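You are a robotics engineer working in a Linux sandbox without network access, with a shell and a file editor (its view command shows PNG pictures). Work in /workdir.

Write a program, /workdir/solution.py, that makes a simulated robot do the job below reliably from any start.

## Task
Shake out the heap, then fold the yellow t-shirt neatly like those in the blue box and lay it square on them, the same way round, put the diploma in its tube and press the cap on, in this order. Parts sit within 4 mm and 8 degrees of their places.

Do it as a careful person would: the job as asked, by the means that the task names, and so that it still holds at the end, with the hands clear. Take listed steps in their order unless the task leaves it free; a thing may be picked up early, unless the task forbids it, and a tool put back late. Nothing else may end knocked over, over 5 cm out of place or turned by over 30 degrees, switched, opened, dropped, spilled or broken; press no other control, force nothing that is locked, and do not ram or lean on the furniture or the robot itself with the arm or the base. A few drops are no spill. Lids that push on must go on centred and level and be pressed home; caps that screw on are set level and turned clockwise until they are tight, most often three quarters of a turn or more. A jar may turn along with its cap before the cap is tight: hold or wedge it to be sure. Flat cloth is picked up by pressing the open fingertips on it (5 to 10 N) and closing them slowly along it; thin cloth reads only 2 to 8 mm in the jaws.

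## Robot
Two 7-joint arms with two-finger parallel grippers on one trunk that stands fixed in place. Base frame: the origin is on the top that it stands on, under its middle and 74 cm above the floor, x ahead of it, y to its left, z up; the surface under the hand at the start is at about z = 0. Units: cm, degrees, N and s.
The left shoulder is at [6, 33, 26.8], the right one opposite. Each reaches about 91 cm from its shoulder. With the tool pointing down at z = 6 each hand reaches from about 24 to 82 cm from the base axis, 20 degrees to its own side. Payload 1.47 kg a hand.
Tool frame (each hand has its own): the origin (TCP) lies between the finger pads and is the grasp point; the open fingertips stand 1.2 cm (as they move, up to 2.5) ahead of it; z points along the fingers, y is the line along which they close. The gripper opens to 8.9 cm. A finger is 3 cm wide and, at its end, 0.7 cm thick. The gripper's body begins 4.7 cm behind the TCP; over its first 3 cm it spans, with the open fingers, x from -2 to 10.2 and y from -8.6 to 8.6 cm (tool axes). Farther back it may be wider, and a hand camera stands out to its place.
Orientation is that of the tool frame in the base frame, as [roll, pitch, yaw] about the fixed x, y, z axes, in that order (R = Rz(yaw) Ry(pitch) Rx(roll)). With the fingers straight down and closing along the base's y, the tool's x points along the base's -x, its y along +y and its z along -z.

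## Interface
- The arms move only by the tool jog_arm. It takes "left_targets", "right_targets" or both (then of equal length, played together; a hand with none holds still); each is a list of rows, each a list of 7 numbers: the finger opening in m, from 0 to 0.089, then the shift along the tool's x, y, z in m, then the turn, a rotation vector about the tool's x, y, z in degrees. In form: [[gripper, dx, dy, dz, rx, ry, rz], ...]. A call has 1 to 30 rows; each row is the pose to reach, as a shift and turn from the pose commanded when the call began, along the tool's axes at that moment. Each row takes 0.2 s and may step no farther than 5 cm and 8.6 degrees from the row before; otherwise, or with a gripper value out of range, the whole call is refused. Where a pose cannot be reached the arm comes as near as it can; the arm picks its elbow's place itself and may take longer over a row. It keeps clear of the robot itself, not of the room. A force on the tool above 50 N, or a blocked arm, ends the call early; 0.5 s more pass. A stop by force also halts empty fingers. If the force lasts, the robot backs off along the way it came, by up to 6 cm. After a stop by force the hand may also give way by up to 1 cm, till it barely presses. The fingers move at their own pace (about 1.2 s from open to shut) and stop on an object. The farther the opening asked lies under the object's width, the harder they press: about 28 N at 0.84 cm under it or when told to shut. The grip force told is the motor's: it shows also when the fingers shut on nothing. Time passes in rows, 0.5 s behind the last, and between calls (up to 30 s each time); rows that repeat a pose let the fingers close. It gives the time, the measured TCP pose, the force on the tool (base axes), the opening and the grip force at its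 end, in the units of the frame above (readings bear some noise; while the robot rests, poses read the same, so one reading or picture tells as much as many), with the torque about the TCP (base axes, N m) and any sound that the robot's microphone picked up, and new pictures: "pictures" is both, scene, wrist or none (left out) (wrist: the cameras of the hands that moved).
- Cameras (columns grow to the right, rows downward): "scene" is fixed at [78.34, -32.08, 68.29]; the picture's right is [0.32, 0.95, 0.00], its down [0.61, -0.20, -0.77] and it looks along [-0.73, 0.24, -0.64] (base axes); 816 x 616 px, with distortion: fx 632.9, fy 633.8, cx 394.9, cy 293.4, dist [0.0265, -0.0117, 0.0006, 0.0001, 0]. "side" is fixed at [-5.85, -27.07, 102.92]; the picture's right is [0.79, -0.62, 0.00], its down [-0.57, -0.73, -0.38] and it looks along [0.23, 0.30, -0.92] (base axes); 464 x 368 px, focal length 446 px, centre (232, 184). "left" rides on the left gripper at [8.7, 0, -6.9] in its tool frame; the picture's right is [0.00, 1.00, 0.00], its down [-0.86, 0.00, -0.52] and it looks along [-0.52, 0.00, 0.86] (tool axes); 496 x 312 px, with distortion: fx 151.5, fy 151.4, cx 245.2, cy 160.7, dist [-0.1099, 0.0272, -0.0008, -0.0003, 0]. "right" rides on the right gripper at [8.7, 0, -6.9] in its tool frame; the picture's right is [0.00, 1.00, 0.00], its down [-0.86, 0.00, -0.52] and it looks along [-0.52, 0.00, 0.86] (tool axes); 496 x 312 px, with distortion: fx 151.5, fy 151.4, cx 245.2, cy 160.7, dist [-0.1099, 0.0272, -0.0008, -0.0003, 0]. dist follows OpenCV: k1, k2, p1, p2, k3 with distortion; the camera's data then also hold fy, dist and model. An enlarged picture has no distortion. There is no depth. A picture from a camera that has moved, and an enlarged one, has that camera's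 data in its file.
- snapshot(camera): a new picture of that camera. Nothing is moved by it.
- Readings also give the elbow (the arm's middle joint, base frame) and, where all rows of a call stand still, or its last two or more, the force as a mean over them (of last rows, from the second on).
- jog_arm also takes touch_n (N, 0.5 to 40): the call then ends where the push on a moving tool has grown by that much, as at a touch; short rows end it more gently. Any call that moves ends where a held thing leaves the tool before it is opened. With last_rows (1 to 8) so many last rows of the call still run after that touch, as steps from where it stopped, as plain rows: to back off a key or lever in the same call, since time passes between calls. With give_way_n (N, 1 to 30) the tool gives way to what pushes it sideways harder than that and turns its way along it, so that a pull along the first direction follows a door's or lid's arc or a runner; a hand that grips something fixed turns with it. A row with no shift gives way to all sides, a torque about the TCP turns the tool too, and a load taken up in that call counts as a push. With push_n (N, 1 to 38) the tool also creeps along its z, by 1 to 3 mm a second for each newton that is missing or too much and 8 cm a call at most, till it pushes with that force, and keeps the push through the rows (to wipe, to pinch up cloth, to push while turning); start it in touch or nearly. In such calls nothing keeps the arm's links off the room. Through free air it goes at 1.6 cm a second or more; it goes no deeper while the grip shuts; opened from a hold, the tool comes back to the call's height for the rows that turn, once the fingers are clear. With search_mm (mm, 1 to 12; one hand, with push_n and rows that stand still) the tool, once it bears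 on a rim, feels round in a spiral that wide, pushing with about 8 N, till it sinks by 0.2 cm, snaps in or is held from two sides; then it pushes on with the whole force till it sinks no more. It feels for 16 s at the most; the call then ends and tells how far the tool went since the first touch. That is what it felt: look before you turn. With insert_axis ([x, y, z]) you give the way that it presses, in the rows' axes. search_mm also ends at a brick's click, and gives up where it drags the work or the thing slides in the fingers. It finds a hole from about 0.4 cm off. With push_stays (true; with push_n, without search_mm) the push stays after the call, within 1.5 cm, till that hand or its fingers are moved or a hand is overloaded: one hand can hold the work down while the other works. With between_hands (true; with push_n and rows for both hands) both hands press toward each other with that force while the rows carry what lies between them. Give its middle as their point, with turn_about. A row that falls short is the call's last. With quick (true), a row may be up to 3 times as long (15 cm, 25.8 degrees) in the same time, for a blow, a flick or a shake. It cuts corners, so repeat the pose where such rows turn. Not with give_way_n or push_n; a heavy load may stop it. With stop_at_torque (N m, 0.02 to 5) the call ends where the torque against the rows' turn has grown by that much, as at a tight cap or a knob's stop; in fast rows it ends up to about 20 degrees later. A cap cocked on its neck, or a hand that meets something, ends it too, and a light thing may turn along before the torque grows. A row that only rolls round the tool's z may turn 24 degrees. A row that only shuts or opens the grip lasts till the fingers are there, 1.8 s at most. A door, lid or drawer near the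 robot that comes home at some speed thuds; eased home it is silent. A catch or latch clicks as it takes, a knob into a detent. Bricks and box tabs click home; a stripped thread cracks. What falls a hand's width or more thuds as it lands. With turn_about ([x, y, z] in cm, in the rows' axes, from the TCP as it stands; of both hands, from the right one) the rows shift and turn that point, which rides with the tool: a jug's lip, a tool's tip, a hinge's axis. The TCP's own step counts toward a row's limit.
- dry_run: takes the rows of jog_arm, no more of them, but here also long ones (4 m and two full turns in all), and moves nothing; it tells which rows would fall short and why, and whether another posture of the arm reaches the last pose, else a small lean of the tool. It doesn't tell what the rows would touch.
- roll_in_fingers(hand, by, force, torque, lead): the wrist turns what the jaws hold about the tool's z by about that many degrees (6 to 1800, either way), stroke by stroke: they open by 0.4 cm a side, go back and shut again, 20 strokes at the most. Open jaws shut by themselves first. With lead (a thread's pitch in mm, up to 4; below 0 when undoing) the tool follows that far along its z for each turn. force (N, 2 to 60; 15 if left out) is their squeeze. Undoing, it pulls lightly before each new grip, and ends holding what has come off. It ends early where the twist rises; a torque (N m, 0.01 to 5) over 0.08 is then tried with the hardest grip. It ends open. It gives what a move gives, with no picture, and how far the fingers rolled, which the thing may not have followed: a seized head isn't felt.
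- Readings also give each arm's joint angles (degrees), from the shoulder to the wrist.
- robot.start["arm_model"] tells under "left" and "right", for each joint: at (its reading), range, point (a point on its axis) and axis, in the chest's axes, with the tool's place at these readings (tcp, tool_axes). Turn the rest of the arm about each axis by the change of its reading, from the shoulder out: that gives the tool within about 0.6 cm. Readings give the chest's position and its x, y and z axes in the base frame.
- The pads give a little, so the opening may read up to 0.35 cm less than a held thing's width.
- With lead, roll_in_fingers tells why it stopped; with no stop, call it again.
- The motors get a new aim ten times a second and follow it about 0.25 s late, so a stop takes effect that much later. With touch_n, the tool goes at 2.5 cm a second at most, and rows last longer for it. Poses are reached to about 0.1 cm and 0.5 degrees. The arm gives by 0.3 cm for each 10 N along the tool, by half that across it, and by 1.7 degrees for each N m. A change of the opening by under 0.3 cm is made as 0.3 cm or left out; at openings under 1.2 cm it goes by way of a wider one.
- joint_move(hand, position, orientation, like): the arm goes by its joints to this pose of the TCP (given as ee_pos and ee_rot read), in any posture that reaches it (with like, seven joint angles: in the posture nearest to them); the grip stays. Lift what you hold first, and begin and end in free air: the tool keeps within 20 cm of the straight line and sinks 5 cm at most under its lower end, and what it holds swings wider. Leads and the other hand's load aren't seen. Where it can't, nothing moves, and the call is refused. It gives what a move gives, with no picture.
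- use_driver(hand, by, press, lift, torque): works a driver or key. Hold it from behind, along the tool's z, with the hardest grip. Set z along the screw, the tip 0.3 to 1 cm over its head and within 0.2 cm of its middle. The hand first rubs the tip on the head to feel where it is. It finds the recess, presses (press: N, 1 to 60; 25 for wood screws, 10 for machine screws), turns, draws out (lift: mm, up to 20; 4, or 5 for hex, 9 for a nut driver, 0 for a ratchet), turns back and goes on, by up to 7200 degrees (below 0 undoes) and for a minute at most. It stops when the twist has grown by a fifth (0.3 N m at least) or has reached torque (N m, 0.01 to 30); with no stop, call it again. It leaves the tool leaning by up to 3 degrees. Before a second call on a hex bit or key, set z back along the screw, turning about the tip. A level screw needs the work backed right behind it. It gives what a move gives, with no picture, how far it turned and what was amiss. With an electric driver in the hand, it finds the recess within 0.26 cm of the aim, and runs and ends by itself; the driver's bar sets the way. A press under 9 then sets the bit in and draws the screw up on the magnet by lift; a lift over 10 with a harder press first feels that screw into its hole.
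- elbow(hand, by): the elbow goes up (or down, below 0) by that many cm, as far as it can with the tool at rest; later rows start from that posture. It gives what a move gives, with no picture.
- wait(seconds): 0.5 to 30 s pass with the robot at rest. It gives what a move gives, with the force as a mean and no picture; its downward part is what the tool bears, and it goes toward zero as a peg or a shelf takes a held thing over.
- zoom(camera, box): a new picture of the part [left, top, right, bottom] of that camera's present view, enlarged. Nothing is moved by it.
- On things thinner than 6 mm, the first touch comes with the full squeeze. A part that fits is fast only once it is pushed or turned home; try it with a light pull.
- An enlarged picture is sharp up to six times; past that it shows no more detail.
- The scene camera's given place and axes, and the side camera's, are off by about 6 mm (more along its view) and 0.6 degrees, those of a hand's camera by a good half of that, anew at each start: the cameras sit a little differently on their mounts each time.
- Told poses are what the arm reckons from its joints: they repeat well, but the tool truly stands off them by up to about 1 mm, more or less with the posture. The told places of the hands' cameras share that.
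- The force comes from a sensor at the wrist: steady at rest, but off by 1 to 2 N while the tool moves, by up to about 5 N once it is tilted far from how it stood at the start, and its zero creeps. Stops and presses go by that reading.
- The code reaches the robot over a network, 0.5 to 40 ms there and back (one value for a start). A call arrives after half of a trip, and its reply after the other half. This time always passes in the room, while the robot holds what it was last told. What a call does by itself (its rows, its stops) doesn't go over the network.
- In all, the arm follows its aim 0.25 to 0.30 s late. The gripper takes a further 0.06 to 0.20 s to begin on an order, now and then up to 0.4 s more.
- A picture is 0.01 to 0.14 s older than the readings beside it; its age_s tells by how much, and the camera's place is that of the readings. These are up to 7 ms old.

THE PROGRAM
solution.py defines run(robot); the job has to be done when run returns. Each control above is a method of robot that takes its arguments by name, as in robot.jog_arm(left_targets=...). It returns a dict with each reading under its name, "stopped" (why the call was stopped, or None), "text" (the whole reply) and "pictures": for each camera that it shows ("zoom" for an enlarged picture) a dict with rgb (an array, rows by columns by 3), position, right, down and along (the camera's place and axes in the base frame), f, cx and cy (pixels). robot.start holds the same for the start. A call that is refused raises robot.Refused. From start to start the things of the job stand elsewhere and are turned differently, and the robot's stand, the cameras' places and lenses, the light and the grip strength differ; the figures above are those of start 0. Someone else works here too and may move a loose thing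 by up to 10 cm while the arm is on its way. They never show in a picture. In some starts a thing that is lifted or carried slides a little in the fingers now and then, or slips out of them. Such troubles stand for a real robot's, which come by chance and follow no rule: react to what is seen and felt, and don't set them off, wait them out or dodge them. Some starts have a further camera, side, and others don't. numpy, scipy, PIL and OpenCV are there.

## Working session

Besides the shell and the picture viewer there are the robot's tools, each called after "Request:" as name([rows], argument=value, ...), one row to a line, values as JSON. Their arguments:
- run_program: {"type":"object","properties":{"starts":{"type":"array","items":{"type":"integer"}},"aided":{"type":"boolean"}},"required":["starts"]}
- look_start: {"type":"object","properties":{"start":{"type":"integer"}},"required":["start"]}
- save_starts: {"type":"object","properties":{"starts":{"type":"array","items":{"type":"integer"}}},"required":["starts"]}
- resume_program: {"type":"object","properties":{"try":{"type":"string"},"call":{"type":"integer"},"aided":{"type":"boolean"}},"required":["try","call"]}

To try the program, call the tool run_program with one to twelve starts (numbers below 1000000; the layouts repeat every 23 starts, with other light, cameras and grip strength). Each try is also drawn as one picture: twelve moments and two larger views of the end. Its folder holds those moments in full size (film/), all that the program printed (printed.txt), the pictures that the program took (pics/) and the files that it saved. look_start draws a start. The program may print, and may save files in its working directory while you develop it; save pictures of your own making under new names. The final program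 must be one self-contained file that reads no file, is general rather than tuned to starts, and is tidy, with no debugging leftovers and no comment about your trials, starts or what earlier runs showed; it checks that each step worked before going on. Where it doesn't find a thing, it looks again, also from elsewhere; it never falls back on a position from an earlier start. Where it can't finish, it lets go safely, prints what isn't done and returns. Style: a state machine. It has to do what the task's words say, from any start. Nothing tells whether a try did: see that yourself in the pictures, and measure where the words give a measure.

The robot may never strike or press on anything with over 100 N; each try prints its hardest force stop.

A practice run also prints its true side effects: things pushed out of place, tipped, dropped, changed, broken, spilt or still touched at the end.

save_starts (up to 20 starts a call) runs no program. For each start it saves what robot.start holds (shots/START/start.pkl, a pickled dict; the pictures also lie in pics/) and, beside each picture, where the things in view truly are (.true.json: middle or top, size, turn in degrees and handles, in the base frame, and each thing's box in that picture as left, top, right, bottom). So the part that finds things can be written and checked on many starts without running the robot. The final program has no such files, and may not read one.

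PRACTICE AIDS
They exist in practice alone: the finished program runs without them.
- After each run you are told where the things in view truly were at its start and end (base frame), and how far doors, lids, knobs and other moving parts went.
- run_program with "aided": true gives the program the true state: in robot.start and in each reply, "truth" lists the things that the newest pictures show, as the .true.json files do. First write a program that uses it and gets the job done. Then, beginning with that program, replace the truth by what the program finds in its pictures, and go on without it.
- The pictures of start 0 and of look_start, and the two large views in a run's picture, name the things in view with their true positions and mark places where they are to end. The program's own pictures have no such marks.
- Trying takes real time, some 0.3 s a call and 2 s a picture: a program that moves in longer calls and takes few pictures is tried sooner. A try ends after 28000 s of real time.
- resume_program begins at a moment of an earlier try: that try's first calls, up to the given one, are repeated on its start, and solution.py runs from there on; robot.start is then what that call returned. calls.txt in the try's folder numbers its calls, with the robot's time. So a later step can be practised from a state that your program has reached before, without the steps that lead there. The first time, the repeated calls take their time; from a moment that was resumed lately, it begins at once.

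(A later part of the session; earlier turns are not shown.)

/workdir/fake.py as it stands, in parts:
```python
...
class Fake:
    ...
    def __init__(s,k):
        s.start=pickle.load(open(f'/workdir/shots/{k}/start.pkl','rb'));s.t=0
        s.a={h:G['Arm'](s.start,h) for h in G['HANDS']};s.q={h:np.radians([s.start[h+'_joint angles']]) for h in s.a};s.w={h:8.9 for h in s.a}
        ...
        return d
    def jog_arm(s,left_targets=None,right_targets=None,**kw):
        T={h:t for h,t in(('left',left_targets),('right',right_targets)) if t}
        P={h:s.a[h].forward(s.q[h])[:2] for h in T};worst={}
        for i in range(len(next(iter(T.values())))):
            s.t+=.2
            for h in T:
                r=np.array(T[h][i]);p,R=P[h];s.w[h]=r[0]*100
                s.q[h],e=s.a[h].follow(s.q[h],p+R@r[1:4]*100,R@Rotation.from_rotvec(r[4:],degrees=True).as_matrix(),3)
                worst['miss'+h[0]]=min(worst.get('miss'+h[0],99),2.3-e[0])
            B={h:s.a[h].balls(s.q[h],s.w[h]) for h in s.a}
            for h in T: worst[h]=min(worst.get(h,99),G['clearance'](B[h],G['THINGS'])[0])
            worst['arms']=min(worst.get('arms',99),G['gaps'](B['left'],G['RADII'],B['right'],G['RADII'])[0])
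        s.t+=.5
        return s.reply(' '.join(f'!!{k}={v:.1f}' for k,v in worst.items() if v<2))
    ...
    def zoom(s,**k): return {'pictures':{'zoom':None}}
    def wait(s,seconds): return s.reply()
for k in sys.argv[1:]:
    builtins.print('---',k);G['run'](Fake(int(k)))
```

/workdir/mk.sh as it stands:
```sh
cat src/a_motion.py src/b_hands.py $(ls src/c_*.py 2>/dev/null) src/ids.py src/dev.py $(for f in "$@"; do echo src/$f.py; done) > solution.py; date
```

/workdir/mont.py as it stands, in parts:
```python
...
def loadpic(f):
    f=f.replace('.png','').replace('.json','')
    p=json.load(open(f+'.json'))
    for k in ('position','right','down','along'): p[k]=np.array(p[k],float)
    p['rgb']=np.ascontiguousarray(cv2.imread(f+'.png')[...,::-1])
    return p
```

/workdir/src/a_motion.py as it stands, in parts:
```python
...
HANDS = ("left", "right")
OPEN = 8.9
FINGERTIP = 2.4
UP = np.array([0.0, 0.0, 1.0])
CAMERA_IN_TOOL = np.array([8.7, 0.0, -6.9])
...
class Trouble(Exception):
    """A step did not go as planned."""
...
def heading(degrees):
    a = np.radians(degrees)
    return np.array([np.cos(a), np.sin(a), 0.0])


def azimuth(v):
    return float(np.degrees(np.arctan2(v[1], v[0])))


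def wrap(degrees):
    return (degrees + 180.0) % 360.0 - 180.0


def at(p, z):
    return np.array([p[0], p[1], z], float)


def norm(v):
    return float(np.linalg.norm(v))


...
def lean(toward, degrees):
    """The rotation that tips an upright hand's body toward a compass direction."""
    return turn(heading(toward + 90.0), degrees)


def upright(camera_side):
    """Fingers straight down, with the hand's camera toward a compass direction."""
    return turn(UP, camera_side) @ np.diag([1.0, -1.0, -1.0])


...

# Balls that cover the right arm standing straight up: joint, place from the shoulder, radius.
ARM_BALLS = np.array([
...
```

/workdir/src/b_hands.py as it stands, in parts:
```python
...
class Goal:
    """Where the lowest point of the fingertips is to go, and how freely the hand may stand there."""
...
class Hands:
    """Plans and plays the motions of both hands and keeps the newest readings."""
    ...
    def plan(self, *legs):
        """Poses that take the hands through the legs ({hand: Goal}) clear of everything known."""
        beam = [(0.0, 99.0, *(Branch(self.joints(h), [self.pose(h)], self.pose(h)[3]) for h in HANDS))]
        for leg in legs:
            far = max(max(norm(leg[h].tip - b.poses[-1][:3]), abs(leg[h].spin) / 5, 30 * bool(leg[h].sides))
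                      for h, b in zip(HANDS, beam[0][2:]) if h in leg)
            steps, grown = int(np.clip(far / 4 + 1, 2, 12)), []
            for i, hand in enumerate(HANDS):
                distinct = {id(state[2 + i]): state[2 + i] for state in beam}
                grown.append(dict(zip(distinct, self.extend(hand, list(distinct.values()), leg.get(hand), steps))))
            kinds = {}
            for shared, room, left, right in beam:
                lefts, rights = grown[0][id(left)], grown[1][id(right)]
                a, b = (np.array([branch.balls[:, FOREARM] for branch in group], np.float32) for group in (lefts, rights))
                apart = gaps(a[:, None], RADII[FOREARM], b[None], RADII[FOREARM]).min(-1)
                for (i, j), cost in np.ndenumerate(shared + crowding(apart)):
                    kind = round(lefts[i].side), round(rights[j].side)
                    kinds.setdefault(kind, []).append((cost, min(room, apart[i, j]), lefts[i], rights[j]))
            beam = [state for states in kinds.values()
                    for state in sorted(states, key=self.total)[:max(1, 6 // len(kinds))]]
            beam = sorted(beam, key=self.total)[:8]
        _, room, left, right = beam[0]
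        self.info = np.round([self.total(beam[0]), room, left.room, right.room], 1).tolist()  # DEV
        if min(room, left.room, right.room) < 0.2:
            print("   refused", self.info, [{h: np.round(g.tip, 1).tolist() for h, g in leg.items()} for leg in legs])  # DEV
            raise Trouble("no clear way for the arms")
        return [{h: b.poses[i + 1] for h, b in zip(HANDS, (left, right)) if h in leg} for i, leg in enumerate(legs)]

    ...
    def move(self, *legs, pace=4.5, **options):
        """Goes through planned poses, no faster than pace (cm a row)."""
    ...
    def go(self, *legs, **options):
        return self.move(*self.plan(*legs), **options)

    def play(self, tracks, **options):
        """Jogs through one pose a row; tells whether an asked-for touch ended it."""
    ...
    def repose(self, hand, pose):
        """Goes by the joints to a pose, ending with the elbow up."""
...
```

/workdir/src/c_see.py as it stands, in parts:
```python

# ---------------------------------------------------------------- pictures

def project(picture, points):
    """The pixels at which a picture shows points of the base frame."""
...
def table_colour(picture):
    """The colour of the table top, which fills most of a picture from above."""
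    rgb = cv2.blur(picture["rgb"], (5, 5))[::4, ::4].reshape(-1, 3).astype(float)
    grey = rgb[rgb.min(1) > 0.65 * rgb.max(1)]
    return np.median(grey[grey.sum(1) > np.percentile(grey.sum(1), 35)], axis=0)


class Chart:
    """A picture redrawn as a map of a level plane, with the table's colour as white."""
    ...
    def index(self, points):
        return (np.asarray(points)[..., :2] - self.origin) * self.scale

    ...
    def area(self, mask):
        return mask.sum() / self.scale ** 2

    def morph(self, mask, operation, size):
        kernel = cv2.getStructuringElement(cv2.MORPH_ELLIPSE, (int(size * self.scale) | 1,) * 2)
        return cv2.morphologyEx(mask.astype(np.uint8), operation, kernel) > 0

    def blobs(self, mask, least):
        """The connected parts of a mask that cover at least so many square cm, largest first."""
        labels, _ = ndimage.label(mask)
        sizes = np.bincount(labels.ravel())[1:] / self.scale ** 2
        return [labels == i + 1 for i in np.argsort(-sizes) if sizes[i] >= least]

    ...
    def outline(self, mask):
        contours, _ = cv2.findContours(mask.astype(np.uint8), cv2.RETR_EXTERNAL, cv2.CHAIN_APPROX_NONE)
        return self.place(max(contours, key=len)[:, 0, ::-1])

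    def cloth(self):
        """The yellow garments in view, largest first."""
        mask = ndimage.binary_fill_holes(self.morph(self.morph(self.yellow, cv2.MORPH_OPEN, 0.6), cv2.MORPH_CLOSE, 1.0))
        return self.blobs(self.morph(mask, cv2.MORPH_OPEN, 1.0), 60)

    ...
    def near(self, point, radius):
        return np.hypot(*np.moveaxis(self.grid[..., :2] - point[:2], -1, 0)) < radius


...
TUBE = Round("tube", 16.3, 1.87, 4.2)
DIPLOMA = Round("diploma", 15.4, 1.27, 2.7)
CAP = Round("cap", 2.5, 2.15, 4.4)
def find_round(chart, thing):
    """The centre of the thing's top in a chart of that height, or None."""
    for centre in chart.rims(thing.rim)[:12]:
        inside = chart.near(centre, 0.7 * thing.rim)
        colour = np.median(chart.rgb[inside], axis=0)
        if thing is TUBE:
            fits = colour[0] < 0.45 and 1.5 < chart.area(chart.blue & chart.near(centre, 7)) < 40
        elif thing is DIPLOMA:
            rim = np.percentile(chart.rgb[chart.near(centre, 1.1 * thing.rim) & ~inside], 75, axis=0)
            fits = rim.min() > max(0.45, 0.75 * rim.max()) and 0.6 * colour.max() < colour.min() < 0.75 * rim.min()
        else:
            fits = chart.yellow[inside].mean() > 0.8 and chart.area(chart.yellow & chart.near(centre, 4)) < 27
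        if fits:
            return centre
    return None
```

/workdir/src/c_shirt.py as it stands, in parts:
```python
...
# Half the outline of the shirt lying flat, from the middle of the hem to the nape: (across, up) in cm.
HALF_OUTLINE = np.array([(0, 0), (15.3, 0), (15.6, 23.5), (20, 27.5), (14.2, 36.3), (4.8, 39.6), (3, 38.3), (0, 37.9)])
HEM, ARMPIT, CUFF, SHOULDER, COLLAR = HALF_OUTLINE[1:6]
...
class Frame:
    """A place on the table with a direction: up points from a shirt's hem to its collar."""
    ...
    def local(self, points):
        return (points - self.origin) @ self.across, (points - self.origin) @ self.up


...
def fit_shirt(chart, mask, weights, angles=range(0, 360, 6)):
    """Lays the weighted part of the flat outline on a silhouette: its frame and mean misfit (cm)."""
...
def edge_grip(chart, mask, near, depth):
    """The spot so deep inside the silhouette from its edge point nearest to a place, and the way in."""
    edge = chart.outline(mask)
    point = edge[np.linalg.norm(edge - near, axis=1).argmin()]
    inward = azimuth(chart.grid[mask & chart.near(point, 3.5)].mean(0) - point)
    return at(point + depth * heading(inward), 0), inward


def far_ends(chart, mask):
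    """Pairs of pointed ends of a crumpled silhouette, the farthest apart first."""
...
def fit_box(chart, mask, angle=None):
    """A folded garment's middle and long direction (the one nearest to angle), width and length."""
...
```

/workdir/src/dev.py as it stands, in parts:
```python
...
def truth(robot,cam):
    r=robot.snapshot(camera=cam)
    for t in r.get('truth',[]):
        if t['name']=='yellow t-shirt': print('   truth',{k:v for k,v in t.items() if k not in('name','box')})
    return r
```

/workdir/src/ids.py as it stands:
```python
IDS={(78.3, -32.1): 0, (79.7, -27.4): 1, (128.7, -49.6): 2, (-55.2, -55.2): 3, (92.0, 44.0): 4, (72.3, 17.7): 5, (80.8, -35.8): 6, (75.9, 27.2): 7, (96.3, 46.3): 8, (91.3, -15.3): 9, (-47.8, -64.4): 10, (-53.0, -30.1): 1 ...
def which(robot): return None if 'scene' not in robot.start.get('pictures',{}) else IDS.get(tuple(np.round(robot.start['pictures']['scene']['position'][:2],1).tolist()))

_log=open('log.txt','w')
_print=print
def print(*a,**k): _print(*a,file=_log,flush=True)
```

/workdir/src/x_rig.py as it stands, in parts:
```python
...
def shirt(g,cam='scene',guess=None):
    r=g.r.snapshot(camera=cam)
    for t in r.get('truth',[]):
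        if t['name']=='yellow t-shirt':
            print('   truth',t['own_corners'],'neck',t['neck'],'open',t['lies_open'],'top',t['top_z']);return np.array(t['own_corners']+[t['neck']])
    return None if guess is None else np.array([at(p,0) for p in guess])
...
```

```bash
cd /workdir && sed -i 's/max(0.45, 0.75 \* rim.max())/max(0.45, 0.62 * rim.max())/' src/c_see.py && cat > src/d_job.py <<'E'


# ---------------------------------------------------------------- the job

# Places that belong to the robot: the camera's lookout between the arms, the left hand's rest,
# and the gap between the right arm's foot and the camera post.
LOOKOUT = np.array([24.0, -4.0, 51.0])
REST = np.array([44.0, 22.0, 28.0])
GATE = np.array([4.0, -14.0, 33.0])
FEET = [((0, 0), 5.0), ((6, 33), 9.5), ((6, -33), 9.5)]


def closing_along(direction):
    return direction + 90, direction - 90


def first_that_works(plan, options):
    for option in options:
        try:
            return plan(option)
        except Trouble:
            pass
    raise Trouble("no clear way for the arms")


class Job:
    def __init__(self, robot):
        self.robot = robot
        self.hands = Hands(robot)
        self.white = None
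        self.found = {}
        self.clutter = np.zeros((0, 4))
        self.site = self.pile = self.size = self.shirt = self.chart = self.mask = None

    # ------------------------------------------------------------ looking

    def through_gate(self, place):
        if (self.hands.tip("right")[0] < -6) == (place[0] < -6):
            return []
        return [{"right": Goal(GATE, sides=(100,), play=30)}]

    def enlarge(self, middle, reach):
        picture = self.robot.snapshot(camera="right")["pictures"]["right"]
        self.peek()  # DEV
        size = np.array(picture["rgb"].shape[1::-1])
        pixels = project(picture, np.array([middle + reach * heading(a) for a in range(0, 360, 20)]))
        half = size * min(1.0, (np.ptp(pixels, axis=0) / size).max()) / 2
        centre = np.clip((pixels.min(0) + pixels.max(0)) / 2, half, size - half)
        return self.robot.zoom(camera="right", box=np.r_[centre - half, centre + half].astype(int).tolist())["pictures"]["zoom"]

    def rise(self):
        """Takes low hands up and out from their own arms' feet."""
        legs = {}
        for hand in HANDS:
            tip = self.hands.tip(hand)
            if tip[2] < 12:
                out = heading(azimuth(tip - self.hands.arms[hand].base))
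                legs[hand] = Goal(at(tip, 13), tilt=15 * out, play=20)
        return [legs] if legs else []

    def look(self, camera, reach, sides, tilt=22, z=0.0):
        """An enlarged picture of what lies under the right hand's camera at a place."""
        def plan(option):
            side, high = option
            R = lean(side + 180, tilt) @ upright(side)
            leg = {"right": Goal(camera - R @ CAMERA_IN_TOOL + FINGERTIP * R[:, 2], OPEN, (side,),
                                 tilt=-tilt * heading(side), give=0)}
            if norm(self.hands.tip("left") - REST) > 3:
                leg["left"] = Goal(REST, sides=(-90, -30, 30))
            up = [{h: Goal(at(self.hands.tip(h), max(22, self.hands.tip(h)[2]))) for h in leg}] * high
            return self.hands.plan(*self.rise(), *up, *self.through_gate(camera), leg)

        self.hands.move(*first_that_works(plan, itertools.product(sides, (0, 1))))
        return self.enlarge(at(camera, z), reach)

    def see_shirt(self, camera=LOOKOUT, reach=27, z=0.6):
        """Looks for the shirt from a place, then from others."""
        for place, span in [(camera, reach), (LOOKOUT, 34), (LOOKOUT + [10, -14, 0], 34), (LOOKOUT + [6, 14, 0], 34)]:
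            self.chart = Chart(self.look(place, span, (90, 60), 15), self.white, at(place, z), span + 8)
            loose = [mask for mask in self.chart.cloth() if self.chart.grid[mask][:, 0].mean() > -5]
            if loose:
                self.mask = loose[0]
                return
        raise Trouble("the shirt is not in sight")

    def mind_things(self, *ignored):
        """Tells the planner what stands on the table."""
        stacks = [(*top[:2], z, thing.width / 2 + (0.9 if z < 4 else 0.4))
                  for thing, top in self.found.items() if thing not in ignored
                  for z in np.arange(thing.top - 1.3, 0, -2.5)]
        self.hands.things = np.r_[self.clutter, np.reshape(stacks, (-1, 4))]

    def find_round_things(self, near, things):
        for shift in [(-7, 0), (-9, 9), (-5, -9), (3, 0)]:
            picture = self.look(at(near[:2] + shift, 44), 22, (20, 60, -20))
            for thing in things:
                top = find_round(Chart(picture, self.white, at(near, thing.top), 22, 8), thing)
                if top is not None:
                    self.found[thing] = top
                    things = [t for t in things if t is not thing]
            self.mind_things()
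            if not things:
                return
        raise Trouble(f"the {things[0].name} is not in sight")

    def find_pile(self, near):
        """Measures the folded shirt on top in the blue box; its star lies nearer the fold than the collar."""
        for shift in [(0, 0), (0, -8), (-6, 6), (-8, -6)]:
            camera = at(near[:2] + shift, 42)
            chart = Chart(self.look(camera, 23, (150, 180, 120), z=PILE_TOP), self.white, at(camera, PILE_TOP), 28, 6)
            for mask in chart.cloth():
                around = chart.morph(mask, cv2.MORPH_DILATE, 3) & ~mask
                if chart.blue[around].mean() > 0.4 and chart.seen[around].all() and (chart.red & mask).any():
                    pile, *size = fit_box(chart, mask)
                    pile.angle = wrap(pile.angle + 180 * (pile.local(chart.grid[chart.red & mask].mean(0))[1] > 0))
                    return pile, np.array(size)
        raise Trouble("the pile of shirts is not in sight")

    def choose_site(self, low_things):
        """Where the shirt can lie flat, collar to the left, farthest from everything else."""
        spots = np.array([(*p, r) for p, r in FEET] + [(*p[:2], r) for p, r in low_things]
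                         + [(*top[:2], thing.width / 2 + 1.2) for thing, top in self.found.items()])
        best = []
        for angle in range(60, 121, 3):
            frame = Frame(np.zeros(3), angle)
            origins = np.array([(x, y, 0.0) for x in np.arange(16, 34, 0.7) for y in range(-10, 11)]) - 20 * frame.up
            across, up = frame.local(spots * [1, 1, 0] - origins[:, None])
            body = np.maximum(np.abs(across) - ARMPIT[0], np.maximum(-up, up - COLLAR[1] + 0.2 * np.abs(across)))
            room = np.minimum(body, np.hypot(np.abs(across) - 15, up - 29.5) - 6) - spots[:, 2]
            score = -np.log(np.exp(-room / 0.8).sum(1))
            best.append((score.max(), angle, origins[score.argmax()]))
        _, angle, origin = max(best, key=lambda b: b[0])
        return Frame(origin, angle)

    # ------------------------------------------------------------ handling cloth

    def pinch(self, choices, legs_after, opening=4.0, push=6.0):
        """Pinches the cloth at the first choice ({hand: (spot, camera sides, lean)}) that the arms can go on from."""
        def plan(option):
            high, grips = option
            return self.hands.plan(
                {h: Goal(at(p, high), opening, sides, play=15, tilt=tilt) for h, (p, sides, tilt) in grips.items()},
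                {h: Goal(p + 0.4 * UP, play=15, tilt=tilt, level=0.5) for h, (p, sides, tilt) in grips.items()},
                *legs_after({h: grip[0] for h, grip in grips.items()}))

        above, down, *way = first_that_works(plan, [(high, grips) for grips in choices for high in (13, 21)])
        self.hands.move(above, down)
        self.hands.grip(down, 0, before=3, push_n=push)
        if min(self.hands.width(h) for h in down) < 0.1:
            raise Trouble("the fingers missed the cloth")
        return way

    def hold_up(self, grips, height, longest):
        """Lifts the shirt by two spots ((spot, way in) each) and draws it taut; gives the span."""
        site = self.site
        grips = sorted(grips, key=lambda grip: -grip[0] @ site.up)

        def lift(spots):
            line = spots["left"] - spots["right"]
            spin, half = wrap(site.angle - azimuth(line)), np.clip(norm(line) / 2 - 1, 10, 15)
            return [{h: Goal(at(p + 0.25 * (site(6, 18) - sum(spots.values()) / 2), 16), 0, spin=spin / 3, play=40)
                     for h, p in spots.items()},
                    {h: Goal(site(6, 17 + s * half, height), spin=2 * spin / 3, play=40) for h, s in zip(HANDS, (1, -1))}]

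        choices = [{h: (p, closing_along(way + off), (0, 0)) for h, (p, way) in zip(hands, grips)}
                   for off in (0, 90) for hands in (HANDS, HANDS[::-1])]
        self.hands.move(*self.pinch(choices, lift))
        self.hands.go({h: Goal(site(6, 17 + s * longest / 2, height), play=20, tilt=self.hands.pose(h)[4:6], give=12)
                       for h, s in zip(HANDS, (1, -1))}, pace=1, touch_n=2.0)
        return norm(self.hands.tip("left") - self.hands.tip("right"))

    def shake(self, strokes):
        slack = {h: self.hands.pose(h) - np.r_[s * self.site.up, 0, 0, 0, 0] for h, s in zip(HANDS, (1, -1))}
        self.hands.play({h: [pose + np.r_[lift * UP, 0, 0, 0, 0] for lift in (7, 7, 0, 0) * strokes]
                         for h, pose in slack.items()}, quick=True)

    def drag_down(self, path):
        """Lays the hanging shirt toward the robot along (across, height, span) and lets go."""
        self.hands.go(*({h: Goal(self.site(across, 18 + s * span / 2, z), play=40) for h, s in zip(HANDS, (1, -1))}
                        for across, z, span in path), pace=3)
        self.hands.grip(HANDS, 4.0)

    def fold_over(self, grips, ends, height, opening):
        """Pinches an edge at the grips ({hand: spot}) and turns it over to the ends."""
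        way = heading(azimuth(sum(ends[h] - grips[h] for h in grips)))

        def arc(spots):
            legs = [{h: Goal(at(p + share * (ends[h] - p), height + rise * norm(ends[h] - p)), 0, play=20, tilt=tilt * way, give=25)
                     for h, p in spots.items()}
                    for share, rise, tilt in ((0.2, 0.27, 0), (0.55, 0.37, 15), (0.88, 0.2, 28), (1, 0, 35))]
            return legs + [{h: Goal(goal.tip + 1.5 * way + 3.5 * UP, 2.5, play=20, tilt=25 * way, give=25)
                            for h, goal in legs[-1].items()}]

        choices = [{h: (p, sum((closing_along(azimuth(way) + off) for off in offs), ()), (0, 0)) for h, p in grips.items()}
                   for offs in ((0,), (0, 90))]
        *over, away = self.pinch(choices, arc, opening)
        self.hands.move(*over, pace=2)
        self.spy()  # DEV
        self.hands.grip(grips, 2.5)
        self.hands.move(away, pace=1.5)

    def corner(self, toward, depth):
        """The spot just inside the silhouette's farthest corner in a direction."""
        edge = self.chart.outline(self.mask)
        return edge_grip(self.chart, self.mask, edge[(edge @ toward).argmax()], depth)

    def face_up(self):
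        return self.chart.area((self.chart.red | self.chart.blue) & self.mask) > 1.0

    # ------------------------------------------------------------ states

    def survey(self):
        self.hands.repose("left", np.r_[REST, -30, 0, 0, OPEN])
        self.hands.repose("right", np.array([30, -20, 32, 30, 0, 0, OPEN]))
        picture = self.look(LOOKOUT, 32, (90,), 15)
        self.white = table_colour(picture)
        chart = Chart(picture, self.white, at(LOOKOUT, 0.6), 42, 4)
        boards = chart.blobs(chart.morph(chart.brown & chart.near(LOOKOUT, 33), cv2.MORPH_OPEN, 1.6), 40)
        green = chart.morph(chart.green, cv2.MORPH_OPEN, 0.8)
        towel = chart.grid[::6, ::6][chart.morph(green, cv2.MORPH_CLOSE, 12)[::6, ::6]]
        self.clutter = np.array([(*p[:2], -1, 4.0) for p in towel[::4]]).reshape(-1, 4)
        self.find_round_things(chart.grid[boards[0]].mean(0) if boards else LOOKOUT + [15, 0, 0], [TUBE, DIPLOMA, CAP])
        self.site = self.choose_site([(p, 0.5) for p in towel] + [(p, -4) for b in boards[:1] for p in chart.outline(b)[::8]])
        self.pile, self.size = self.find_pile(at(GATE, 0) - [28, 0, 0])
        print("   site", self.site, self.pile, self.size, self.found.values())  # DEV
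        return self.shake_out

    def shake_out(self):
        self.see_shirt()
        grips = [edge_grip(self.chart, self.mask, end, 2.2) for end in far_ends(self.chart, self.mask)[0]]
        self.show("heap", [g[0] for g in grips])  # DEV
        span = self.hold_up(grips, 38, 48)
        self.shake(2)
        self.drag_down([(8, 29, span - 2), (7, 24, span - 2), (1, 20, span - 3), (-7, 9, span - 8)])
        return self.hang_by_hem

    def hang_by_hem(self):
        self.see_shirt()
        grips = [self.corner(self.site.across + 0.7 * s * self.site.up, 1.7) for s in (1, -1)]
        self.show("hem", [g[0] for g in grips], HEM_END)  # DEV
        span = self.hold_up(grips, 44, 36)
        self.shake(1)
        self.drag_down([(12, 41, span - 1), (12, 35, span - 1), (6, 32, span - 1), (-7, 19, span - 2), (-7, 8, span - 2)])
        return self.spread

    def spread(self):
        self.see_shirt()
        site = self.site
        top, _ = fit_shirt(self.chart, self.mask, TOP_END, site.angle - 90 + np.arange(-42, 43, 6))
        grips = [edge_grip(self.chart, self.mask, top(s * V("shoulder"), 37.2), 1.3) for s in (1, -1)]
        self.show("top", [g[0] for g in grips], TOP_END)  # DEV
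        spin = -90 if self.face_up() else 90
        half = self.hold_up(grips, 42, 32) / 2 - 0.5
        self.spy()  # DEV

        def leg(up, z, turned=spin, step=0.0, tilt=0.0, opening=0.0):
            line = half * heading(site.angle + turned)
            return {h: Goal(site(0, up, z) + s * line, opening, spin=step, play=30, tilt=tilt * site.up)
                    for h, s in zip(HANDS, (1, -1))}

        *lay, away = self.hands.plan(
            leg(15, 42, spin / 3, spin / 3), leg(9, 42, 2 * spin / 3, spin / 3), leg(-2, 39, step=spin / 3, tilt=10),
            leg(-2, 33, tilt=15), leg(4, 29, tilt=20), leg(18, 16, tilt=25), leg(32, 3, tilt=30), leg(35.5, 1.2, tilt=30),
            leg(37, 5, tilt=25, opening=3))
        self.hands.move(*lay[:3], pace=3)
        self.hands.move(*lay[3:], pace=2.5)
        self.hands.grip(HANDS, 3.0)
        self.hands.move(away, pace=1.5)
        return self.fold_sides

    def fold_sides(self):
        self.see_shirt()
        self.shirt, _ = fit_shirt(self.chart, self.mask, WHOLE)
        shirt, line = self.shirt, self.size[0] / 2 + 0.5
        for side in (1, -1):
            across, up = shirt.local(self.chart.outline(self.mask))
            hem = shirt.local(self.corner(side * shirt.across - shirt.up, 0)[0])[1] + 2.0
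            grips, ends = {}, {}
            for hand, level, spare in (("right", hem, V("hem_spare")), ("left", V("sleeve"), 3.5)):
                edge = (side * across)[np.abs(up - level) < 1].max() - 0.8
                grips[hand], ends[hand] = shirt(side * edge, level), shirt(side * (2 * line - edge + spare), level)
            self.show("side", [*grips.values(), *ends.values()], WHOLE)  # DEV
            self.fold_over(grips, ends, 1.0, V("side_open"))
            self.see_shirt()
        return self.fold_up

    def fold_up(self):
        strip, width, length = fit_box(self.chart, self.mask, self.shirt.angle)
        start, line = 1.3 - length / 2, length / 2 - self.size[1] - 0.7
        places = {"right": 0.0} if V("hands") == 1 else {"right": -5.5, "left": 5.5}
        grips = {h: strip(across, start, 0.5) for h, across in places.items()}
        ends = {h: strip(across, 2 * line - start - 2.5) for h, across in places.items()}
        self.show(f"strip {width:.1f}x{length:.1f}", [*grips.values(), *ends.values()])  # DEV
        self.fold_over(grips, ends, 2.5, 5.0)
        return self.stack

    def stack(self):
        self.see_shirt(self.shirt(0, 28, 42), 19, 2.0)
        packet, width, length = fit_box(self.chart, self.mask, self.shirt.angle)
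        out = V("out")
        half = (width if out % 180 else length) / 2
        here, there = Frame(packet.origin, packet.angle + out), Frame(self.pile.origin, self.pile.angle + out)
        grip, hang, lead, tilt = here(0, half - V("bite")), 2 * half - 2.5, V("lead"), V("tilt")
        self.show(f"packet {width:.1f}x{length:.1f}", [grip])  # DEV
        spin = wrap(there.angle - here.angle - 120) + 120
        end = half - 2.5

        def carry(_):
            return [{"right": goal} for goal in (
                Goal(here(0, half - 4, 0.5 * hang), 0, tilt=15 * here.up, give=20),
                Goal(here(0, half - 10, hang + 4), play=20),
                Goal(at(LOOKOUT, GATE[2]), spin=0.2 * spin, play=20),
                Goal(GATE, spin=0.3 * spin, play=20),
                Goal(there(0, 0, PILE_TOP + hang + 6), spin=0.5 * spin, play=20),
                Goal(there(0, end - hang - lead, PILE_TOP + hang + 2), play=10),
                Goal(there(0, end - hang - lead + 3, PILE_TOP + hang - 3), tilt=0.3 * tilt * there.up, give=20),
                Goal(there(0, end - 0.5 * (hang + lead), PILE_TOP + 0.45 * hang + 0.5), tilt=0.7 * tilt * there.up, give=20),
                Goal(there(0, end, PILE_TOP + 1), tilt=tilt * there.up, give=20),
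                Goal(there(0, end + 4, PILE_TOP + 4), 4, tilt=tilt * there.up, give=20))]

        *way, away = self.pinch([{"right": (grip, closing_along(here.angle), (0, 0))}], carry, 2 * V("bite") + 2, 7)
        self.spy()  # DEV
        self.hands.move(*way[:2], pace=2.5)
        self.spy()  # DEV
        self.hands.move(*way[2:6], pace=3)
        self.spy()  # DEV
        self.hands.move(*way[6:], pace=1.5)
        self.spy()  # DEV
        self.hands.grip(["right"], 4.0)
        self.hands.move(away, pace=1.2)
        top, size = self.find_pile(self.pile.origin)
        print("   RESULT", np.round([*self.pile.local(top.origin), wrap(top.angle - self.pile.angle), *size], 1))  # DEV
        self.spy()  # DEV
        return None


def run(robot):
    job = Job(robot)
    state = job.survey
    while state:
        state = state()
E
cat > src/dev2.py <<'E'
VAR={'shoulder':[12,13.5],'hem_spare':[0.5],'sleeve':[29,31.5,34],'side_open':[3.5],'hands':[1,1,1,2,2,2],
 'out':[180,180,180,180,180,180,180,180,90,90,-90,180],'bite':[2,2,3,3],'lead':[3,6],'tilt':[45]}
ORDER=[0,1,2,4,5,6,7,9,12,13,15,16]
_K=[0]
def V(n): return VAR[n][_K[0]%len(VAR[n])]
_N=[0]
def _show(s,tag,pts=(),W=None):
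    c=s.chart;k=1.5;o=np.ascontiguousarray(cv2.resize(np.clip(c.rgb*170,0,255).astype(np.uint8)*c.seen[...,None],None,fx=k,fy=k))
    px=lambda P:np.round(c.index(P)[...,::-1]*k).astype(np.int32)
    if W is not None:
        f,e=fit_shirt(c,s.mask,W);tag+=f' {e:.2f}'
        for m in(1,-1): cv2.polylines(o,[px(f(*(HALF_OUTLINE*[m,1]).T))],False,(0,0,255),1)
    for i,p in enumerate(pts): cv2.circle(o,tuple(px(p).tolist()),3,(255,0,255) if i<2 else (0,255,255),-1)
    o=np.ascontiguousarray(o[::-1,::-1,::-1]);_N[0]+=1;print('   SHOW',tag,round(c.area(s.mask)),'up' if s.face_up() else 'down')
    m=int(7*c.scale*k);o=np.ascontiguousarray(o[m:-m,m:-m])
    cv2.putText(o,tag,(4,o.shape[0]-8),0,.6,(0,0,0),2);cv2.imwrite(f'dbg_{_N[0]:02d}_{tag.split()[0]}.png',o)
Job.show=_show
Job.peek=lambda s:None
def _spy(s):
    s.robot.snapshot(camera='scene');s.robot.snapshot(camera='right')
Job.spy=_spy
_run=run
def run(robot):
    k=which(robot);_K[0]=ORDER.index(k) if k in ORDER else 0
    print('VAR',k,{n:V(n) for n in VAR})
    snap=robot.snapshot
    def snapshot(camera):
        r=snap(camera=camera)
        for t in r.get('truth',[]):
            if t['name']=='yellow t-shirt' and camera=='right': print('   truth',*[str(t[n]).replace(' ','') for n in('lies_open','top_z','own_corners','neck','corners')])
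        return r
    robot.snapshot=snapshot
    try: _run(robot)
    except Exception as e:
        print(traceback.format_exc()[-700:]);_print(repr(e)[:150])
E
cat > fake2.py <<'E'
# offline stand-in with drawn pictures; usage: fake2.py start [flip]
import sys,pickle,builtins,numpy as np,cv2,os,traceback
src=open('fake.py').read().split('for k in sys.argv')[0];exec(src)
os.makedirs('/tmp/f',exist_ok=True);os.chdir('/tmp/f');sys.path.insert(0,'/workdir')
from mont import loadpic
import glob
F=G['Frame'];H=G['HALF_OUTLINE'];FULL=np.r_[H,H[::-1]*[-1,1]]
J=G['Job']
def survey(s):
    s.hands.repose("left",np.r_[G['REST'],-30,0,0,8.9]);s.hands.repose("right",np.array([30,-20,32,30,0,0,8.9]))
    return real_survey(s)
real_survey=J.survey
class F2(Fake):
    def __init__(s,k,d):
        Fake.__init__(s,k);s.Z=[loadpic(f) for f in sorted(glob.glob(f'/workdir/runs/010_start{d}/pics/*zoom.png'))];s.n=0
    def snapshot(s,camera): return {'pictures':{camera:None}}
    def reply(s,extra=''):
        d=Fake.reply(s,extra)
        for h in s.a: d[h+'_width']=max(.3,d[h+'_width'])
        return d
    def jog_arm(s,**kw):
        G['THINGS']=job[0].hands.things
        if kw.get('touch_n') and 'left_targets' in kw:
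            for h in('left','right'): kw[h+'_targets']=kw[h+'_targets'][:max(1,len(kw[h+'_targets'])-5)]
        return Fake.jog_arm(s,**kw)
job=[0]
def enlarge(s,middle,reach):
    r=s.robot;names=[x.name for x in traceback.extract_stack()]
    if middle[0]<-6: return r.Z[1]
    if 'find_round_things' in names: return r.Z[2]
    if 'survey' in names: return r.Z[0]
    r.n+=1
    if r.n==1: return r.Z[0]
    S=F(s.site.origin+np.r_[rng.normal(0,.7,2),0],s.site.angle+rng.normal(0,2));rect=lambda a,b,c,d:np.array([(a,c),(b,c),(b,d),(a,d)],float)
    if r.n==2: P=S(*rect(-8,7,3,33).T)
    if r.n==3: f=F(S(-28.5,18),S.angle-90);P=f(FULL[:,0],np.maximum(FULL[:,1],19))
    if r.n==4: P=S(*FULL.T)
    if r.n==5: P=S(np.minimum(FULL[:,0],9),FULL[:,1])
    if r.n==6: P=S(np.clip(FULL[:,0],-9,9),FULL[:,1])
    if r.n>=7: P=S(np.clip(FULL[:,0],-9,9),np.maximum(FULL[:,1],17.6))
    p=dict(position=np.array([22,0,100.]),right=np.array([0,-1.,0]),down=np.array([-1.,0,0]),along=np.array([0,0,-1.]),f=600,cx=300,cy=300,rgb=np.full((600,600,3),s.white,np.uint8))
    cv2.fillPoly(p['rgb'],[G['project'](p,P).astype(np.int32)],(s.white*[1,.82,.35]).tolist())
    if r.n==3 and flip: cv2.circle(p['rgb'],tuple(G['project'](p,f(0,28)).astype(int).tolist()),12,(s.white*[1,.3,.3]).tolist(),-1)
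    return p
J.enlarge=enlarge
i0=J.__init__
def init(s,r): i0(s,r);job[0]=s
J.__init__=init
for a in sys.argv[1:]:
    k=int(a.rstrip('f'));flip=a.endswith('f');rng=np.random.default_rng(k)
    builtins.print('---',a);G['run'](F2(k,[0,1,2,3,6,8,10,11,13,14,17,21][k%12]))
E
sh mk.sh d_job dev2; time python fake2.py 0 | cut -c1-230
```

```text
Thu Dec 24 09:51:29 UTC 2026
--- 0
VAR 0 {'shoulder': 12, 'hem_spare': 0.5, 'sleeve': 29, 'side_open': 3.5, 'hands': 1, 'out': 180, 'bite': 2, 'lead': 3, 'tilt': 45}
[4.0|0] survey l:[44.0,22.0,28.0] [-30,0,0] F[16,-16,0,121,0,75,-14] w8.90   
[8.0|0] survey r:[30.0,-20.0,32.0] [30,0,0] F[28,-40,0,132,0,88,-2] w8.90   
[10.5|0] look r:[24.0,-10.0,40.2] [90,0,-15] F[50,-43,-5,124,7,88,-43] w8.90 [0.3, 24.2, 99.0, 3.3]  
[13.4|0] look r:[28.1,-18.5,32.7] [20,-21,-8] F[23,-65,9,149,5,74,8] w8.90 [0.5, 24.6, 99.0, 3.3]  
Traceback (most recent call last):
  File "solution.py", line 1012, in run
    try: _run(robot)
         ~~~~^^^^^^^
  File "solution.py", line 979, in run
    state = state()
  File "solution.py", line 862, in survey
    self.pile, self.size = self.find_pile(at(GATE, 0) - [28, 0, 0])
                           ~~~~~~~~~~~~~~^^^^^^^^^^^^^^^^^^^^^^^^^^
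  File "solution.py", line 748, in find_pile
    chart = Chart(self.look(camera, 23, (150, 180, 120), z=PILE_TOP), self.white, at(camera, PILE_TOP), 28, 6)
                                                           ^^^^^^^^
NameError: name 'PILE_TOP' is not defined

NameError("name 'PILE_TOP' is not defined")
real	0m0.912s
user	0m0.940s
sys	0m0.102s
```

```bash
cd /workdir && sed -i 's/^FEET = /PILE_TOP = 4.6\nFEET = /' src/d_job.py && sh mk.sh d_job dev2; time python fake2.py 0 | tail -n +6 | sed 's/ w[0-9.]* / /g' | cut -c1-250
```

```text
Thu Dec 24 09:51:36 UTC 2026
[13.4|0] look r:[28.1,-18.5,32.7] [20,-21,-8] F[23,-65,9,149,5,74,8] [0.5, 24.6, 99.0, 3.3]  
[18.3|0] look r:[-20.0,-16.3,30.7] [150,19,-11] F[85,-72,31,145,46,87,-46] [1.3, 29.3, 99.0, 2.6]  
   site Frame(origin=array([ 16.4236191 , -22.31851653,   0.        ]), angle=75) Frame(origin=array([-23.47980752, -11.41583995,   0.        ]), angle=np.float64(117.17118620454545)) [16.9459392  20.93517363] dict_values([array([40.91708821, -9.7602
[21.6|1] look r:[24.0,-10.0,40.2] [90,0,-15] F[53,-43,-6,124,6,88,-42] [0.8, 24.2, 99.0, 2.6]  
   SHOW heap 282 down
[25.5|1] pinch l:[11.7,-3.5,0.8] [24,15,7] F[19,8,55,151,23,24,76] r:[22.6,-20.4,0.8] [185,16,2] F[87,-25,-65,167,-25,43,-138] [5.4, 6.6, 2.3, 3.1]  
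[26.8|1] pinch l:[11.7,-3.5,0.8] [24,15,7] F[19,8,55,151,23,24,76] r:[22.6,-20.4,0.8] [185,16,2] F[87,-25,-65,167,-25,43,-138]   
[29.3|1] hold_up l:[29.2,2.2,38.0] [-16,0,0] F[17,-19,29,104,9,92,28] r:[24.0,-17.1,38.0] [138,0,0] F[65,-45,-12,123,-9,101,-83]   
[31.8|1] hold_up l:[31.6,11.2,38.0] [-16,0,0] F[15,-27,18,112,8,94,15] r:[21.6,-26.1,38.0] [138,0,0] F[62,-59,-14,128,-13,110,-88] [0.3, 15.2, 2.6, 3.3]  
[33.9|1] shake l:[31.4,10.3,38.0] [-16,0,0] F[15,-26,19,111,8,94,16] r:[21.9,-25.2,38.0] [138,0,0] F[62,-58,-14,128,-12,109,-87]   
[37.2|2] drag_down l:[18.3,11.7,9.4] [-16,16,-5] F[24,-26,28,157,23,63,18] r:[10.4,-17.9,9.4] [138,-12,11] F[76,-56,19,176,3,69,-54] [2.7, 17.8, 3.3, 3.3]  
[37.9|2] drag_down l:[18.3,11.7,9.4] [-16,16,-5] F[24,-26,28,157,23,63,18] r:[10.4,-17.9,9.4] [138,-12,11] F[76,-56,19,176,3,69,-54]   
[40.8|2] look l:[44.0,22.0,28.0] [-30,0,0] F[10,-16,5,121,2,75,-15] r:[24.0,-10.0,40.2] [90,0,-15] F[50,-43,-5,124,7,88,-43] [1.2, 9.5, 2.7, 3.3]  
   SHOW hem 0.21 445 down
[45.3|2] pinch l:[29.5,6.8,0.4] [-64,0,0] F[24,3,23,153,-3,24,-13] r:[23.1,-19.2,0.4] [212,0,0] F[76,-30,-54,176,-49,32,-142] [1.1, 10.4, 3.3, 3.2]  
[46.6|2] pinch l:[29.5,6.8,0.4] [-64,0,0] F[24,3,23,153,-3,24,-13] r:[23.1,-19.2,0.4] [212,0,0] F[76,-30,-54,176,-49,32,-142]   
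[49.3|2] hold_up l:[29.8,4.5,44.0] [-65,0,0] F[23,-16,21,93,6,102,-20] r:[23.4,-19.4,44.0] [211,0,0] F[83,-46,-19,111,-15,113,-147]   
[50.0|3] hold_up l:[30.1,5.4,44.0] [-65,0,0] F[23,-17,20,94,6,102,-22] r:[23.2,-20.3,44.0] [211,0,0] F[82,-48,-19,111,-15,114,-147] [0.0, 15.9, 3.3, 3.3]  
[51.3|3] shake l:[29.8,4.4,44.0] [-65,0,0] F[23,-16,21,93,6,102,-20] r:[23.4,-19.4,44.0] [211,0,0] F[83,-46,-19,111,-15,113,-147]   
[55.8|3] drag_down l:[17.5,8.8,8.4] [-65,7,-15] F[28,-17,37,151,11,60,-9] r:[11.1,-15.0,8.4] [211,16,-4] F[79,-56,-31,177,-11,60,-143] [2.7, 8.5, 3.2, 3.3]  
[56.5|3] drag_down l:[17.5,8.8,8.4] [-65,7,-15] F[28,-17,37,151,11,60,-9] r:[11.1,-15.0,8.4] [211,16,-4] F[79,-56,-31,177,-11,60,-143]   
[61.4|3] look l:[44.0,22.0,28.0] [-90,0,0] F[17,-16,-1,121,0,75,-74] r:[24.0,-10.0,40.2] [90,0,-15] F[51,-43,-5,124,7,88,-43] [1.7, 3.3, 3.2, 3.2]  
   SHOW top 0.08 627 down
[65.9|4] pinch l:[32.5,6.5,15.0] [76,0,0] F[3,-19,40,141,15,54,109] r:[25.2,-16.8,16.5] [58,0,-2] F[38,-46,1,161,2,64,-21] [2.3, 4.1, 3.1, 3.3]  
[67.6|4] pinch l:[30.7,4.2,0.4] [100,0,0] F[-6,13,53,147,-22,27,166] r:[25.4,-17.8,0.4] [53,0,0] F[36,-16,3,174,2,22,-17]   
[68.9|4] pinch l:[30.7,4.2,0.4] [100,0,0] F[-6,13,53,147,-22,27,166] r:[25.4,-17.8,0.4] [53,0,0] F[36,-16,3,174,2,22,-17]   
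[71.4|4] hold_up l:[29.3,2.5,42.0] [99,0,0] F[-12,-24,46,95,17,101,135] r:[23.9,-17.4,42.0] [52,0,0] F[36,-40,3,115,2,105,-14]   
[72.1|4] hold_up l:[29.5,3.4,42.0] [99,0,0] F[-11,-25,45,96,17,102,133] r:[23.7,-18.3,42.0] [52,0,0] F[35,-41,2,116,1,106,-15] [0.0, 9.6, 3.3, 3.3]  
   refused [6946.7, 1.7, -24.6, 2.2] [{'left': [17.5, 2.6, 42.0], 'right': [23.1, -18.2, 42.0]}, {'left': [11.1, -6.0, 42.0], 'right': [26.4, -21.2, 42.0]}, {'left': [5.5, -21.5, 39.0], 'right': [26.3, -27.0, 39.0]}, {'left': [5.5, -21.5, 33.0], 'rig
    ~~~~~~~~~~~~~~~^
        leg(15, 42, spin / 3, spin / 3), leg(9, 42, 2 * spin / 3, spin / 3), leg(-2, 39, step=spin / 3, tilt=10),
        ^^^^^^^^^^^^^^^^^^^^^^^^^^^^^^^^^^^^^^^^^^^^^^^^^^^^^^^^^^^^^^^^^^^^^^^^^^^^^^^^^^^^^^^^^^^^^^^^^^^^^^^^^
        leg(-2, 33, tilt=15), leg(4, 29, tilt=20), leg(18, 16, tilt=25), leg(32, 3, tilt=30), leg(35.5, 1.2, tilt=30),
        ^^^^^^^^^^^^^^^^^^^^^^^^^^^^^^^^^^^^^^^^^^^^^^^^^^^^^^^^^^^^^^^^^^^^^^^^^^^^^^^^^^^^^^^^^^^^^^^^^^^^^^^^^^^^^^
        leg(37, 5, tilt=25, opening=3))
        ^^^^^^^^^^^^^^^^^^^^^^^^^^^^^^^
  File "solution.py", line 308, in plan
    raise Trouble("no clear way for the arms")
<run_path>.Trouble: no clear way for the arms

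Trouble('no clear way for the arms')
real	0m5.340s
user	0m5.267s
sys	0m0.175s
```

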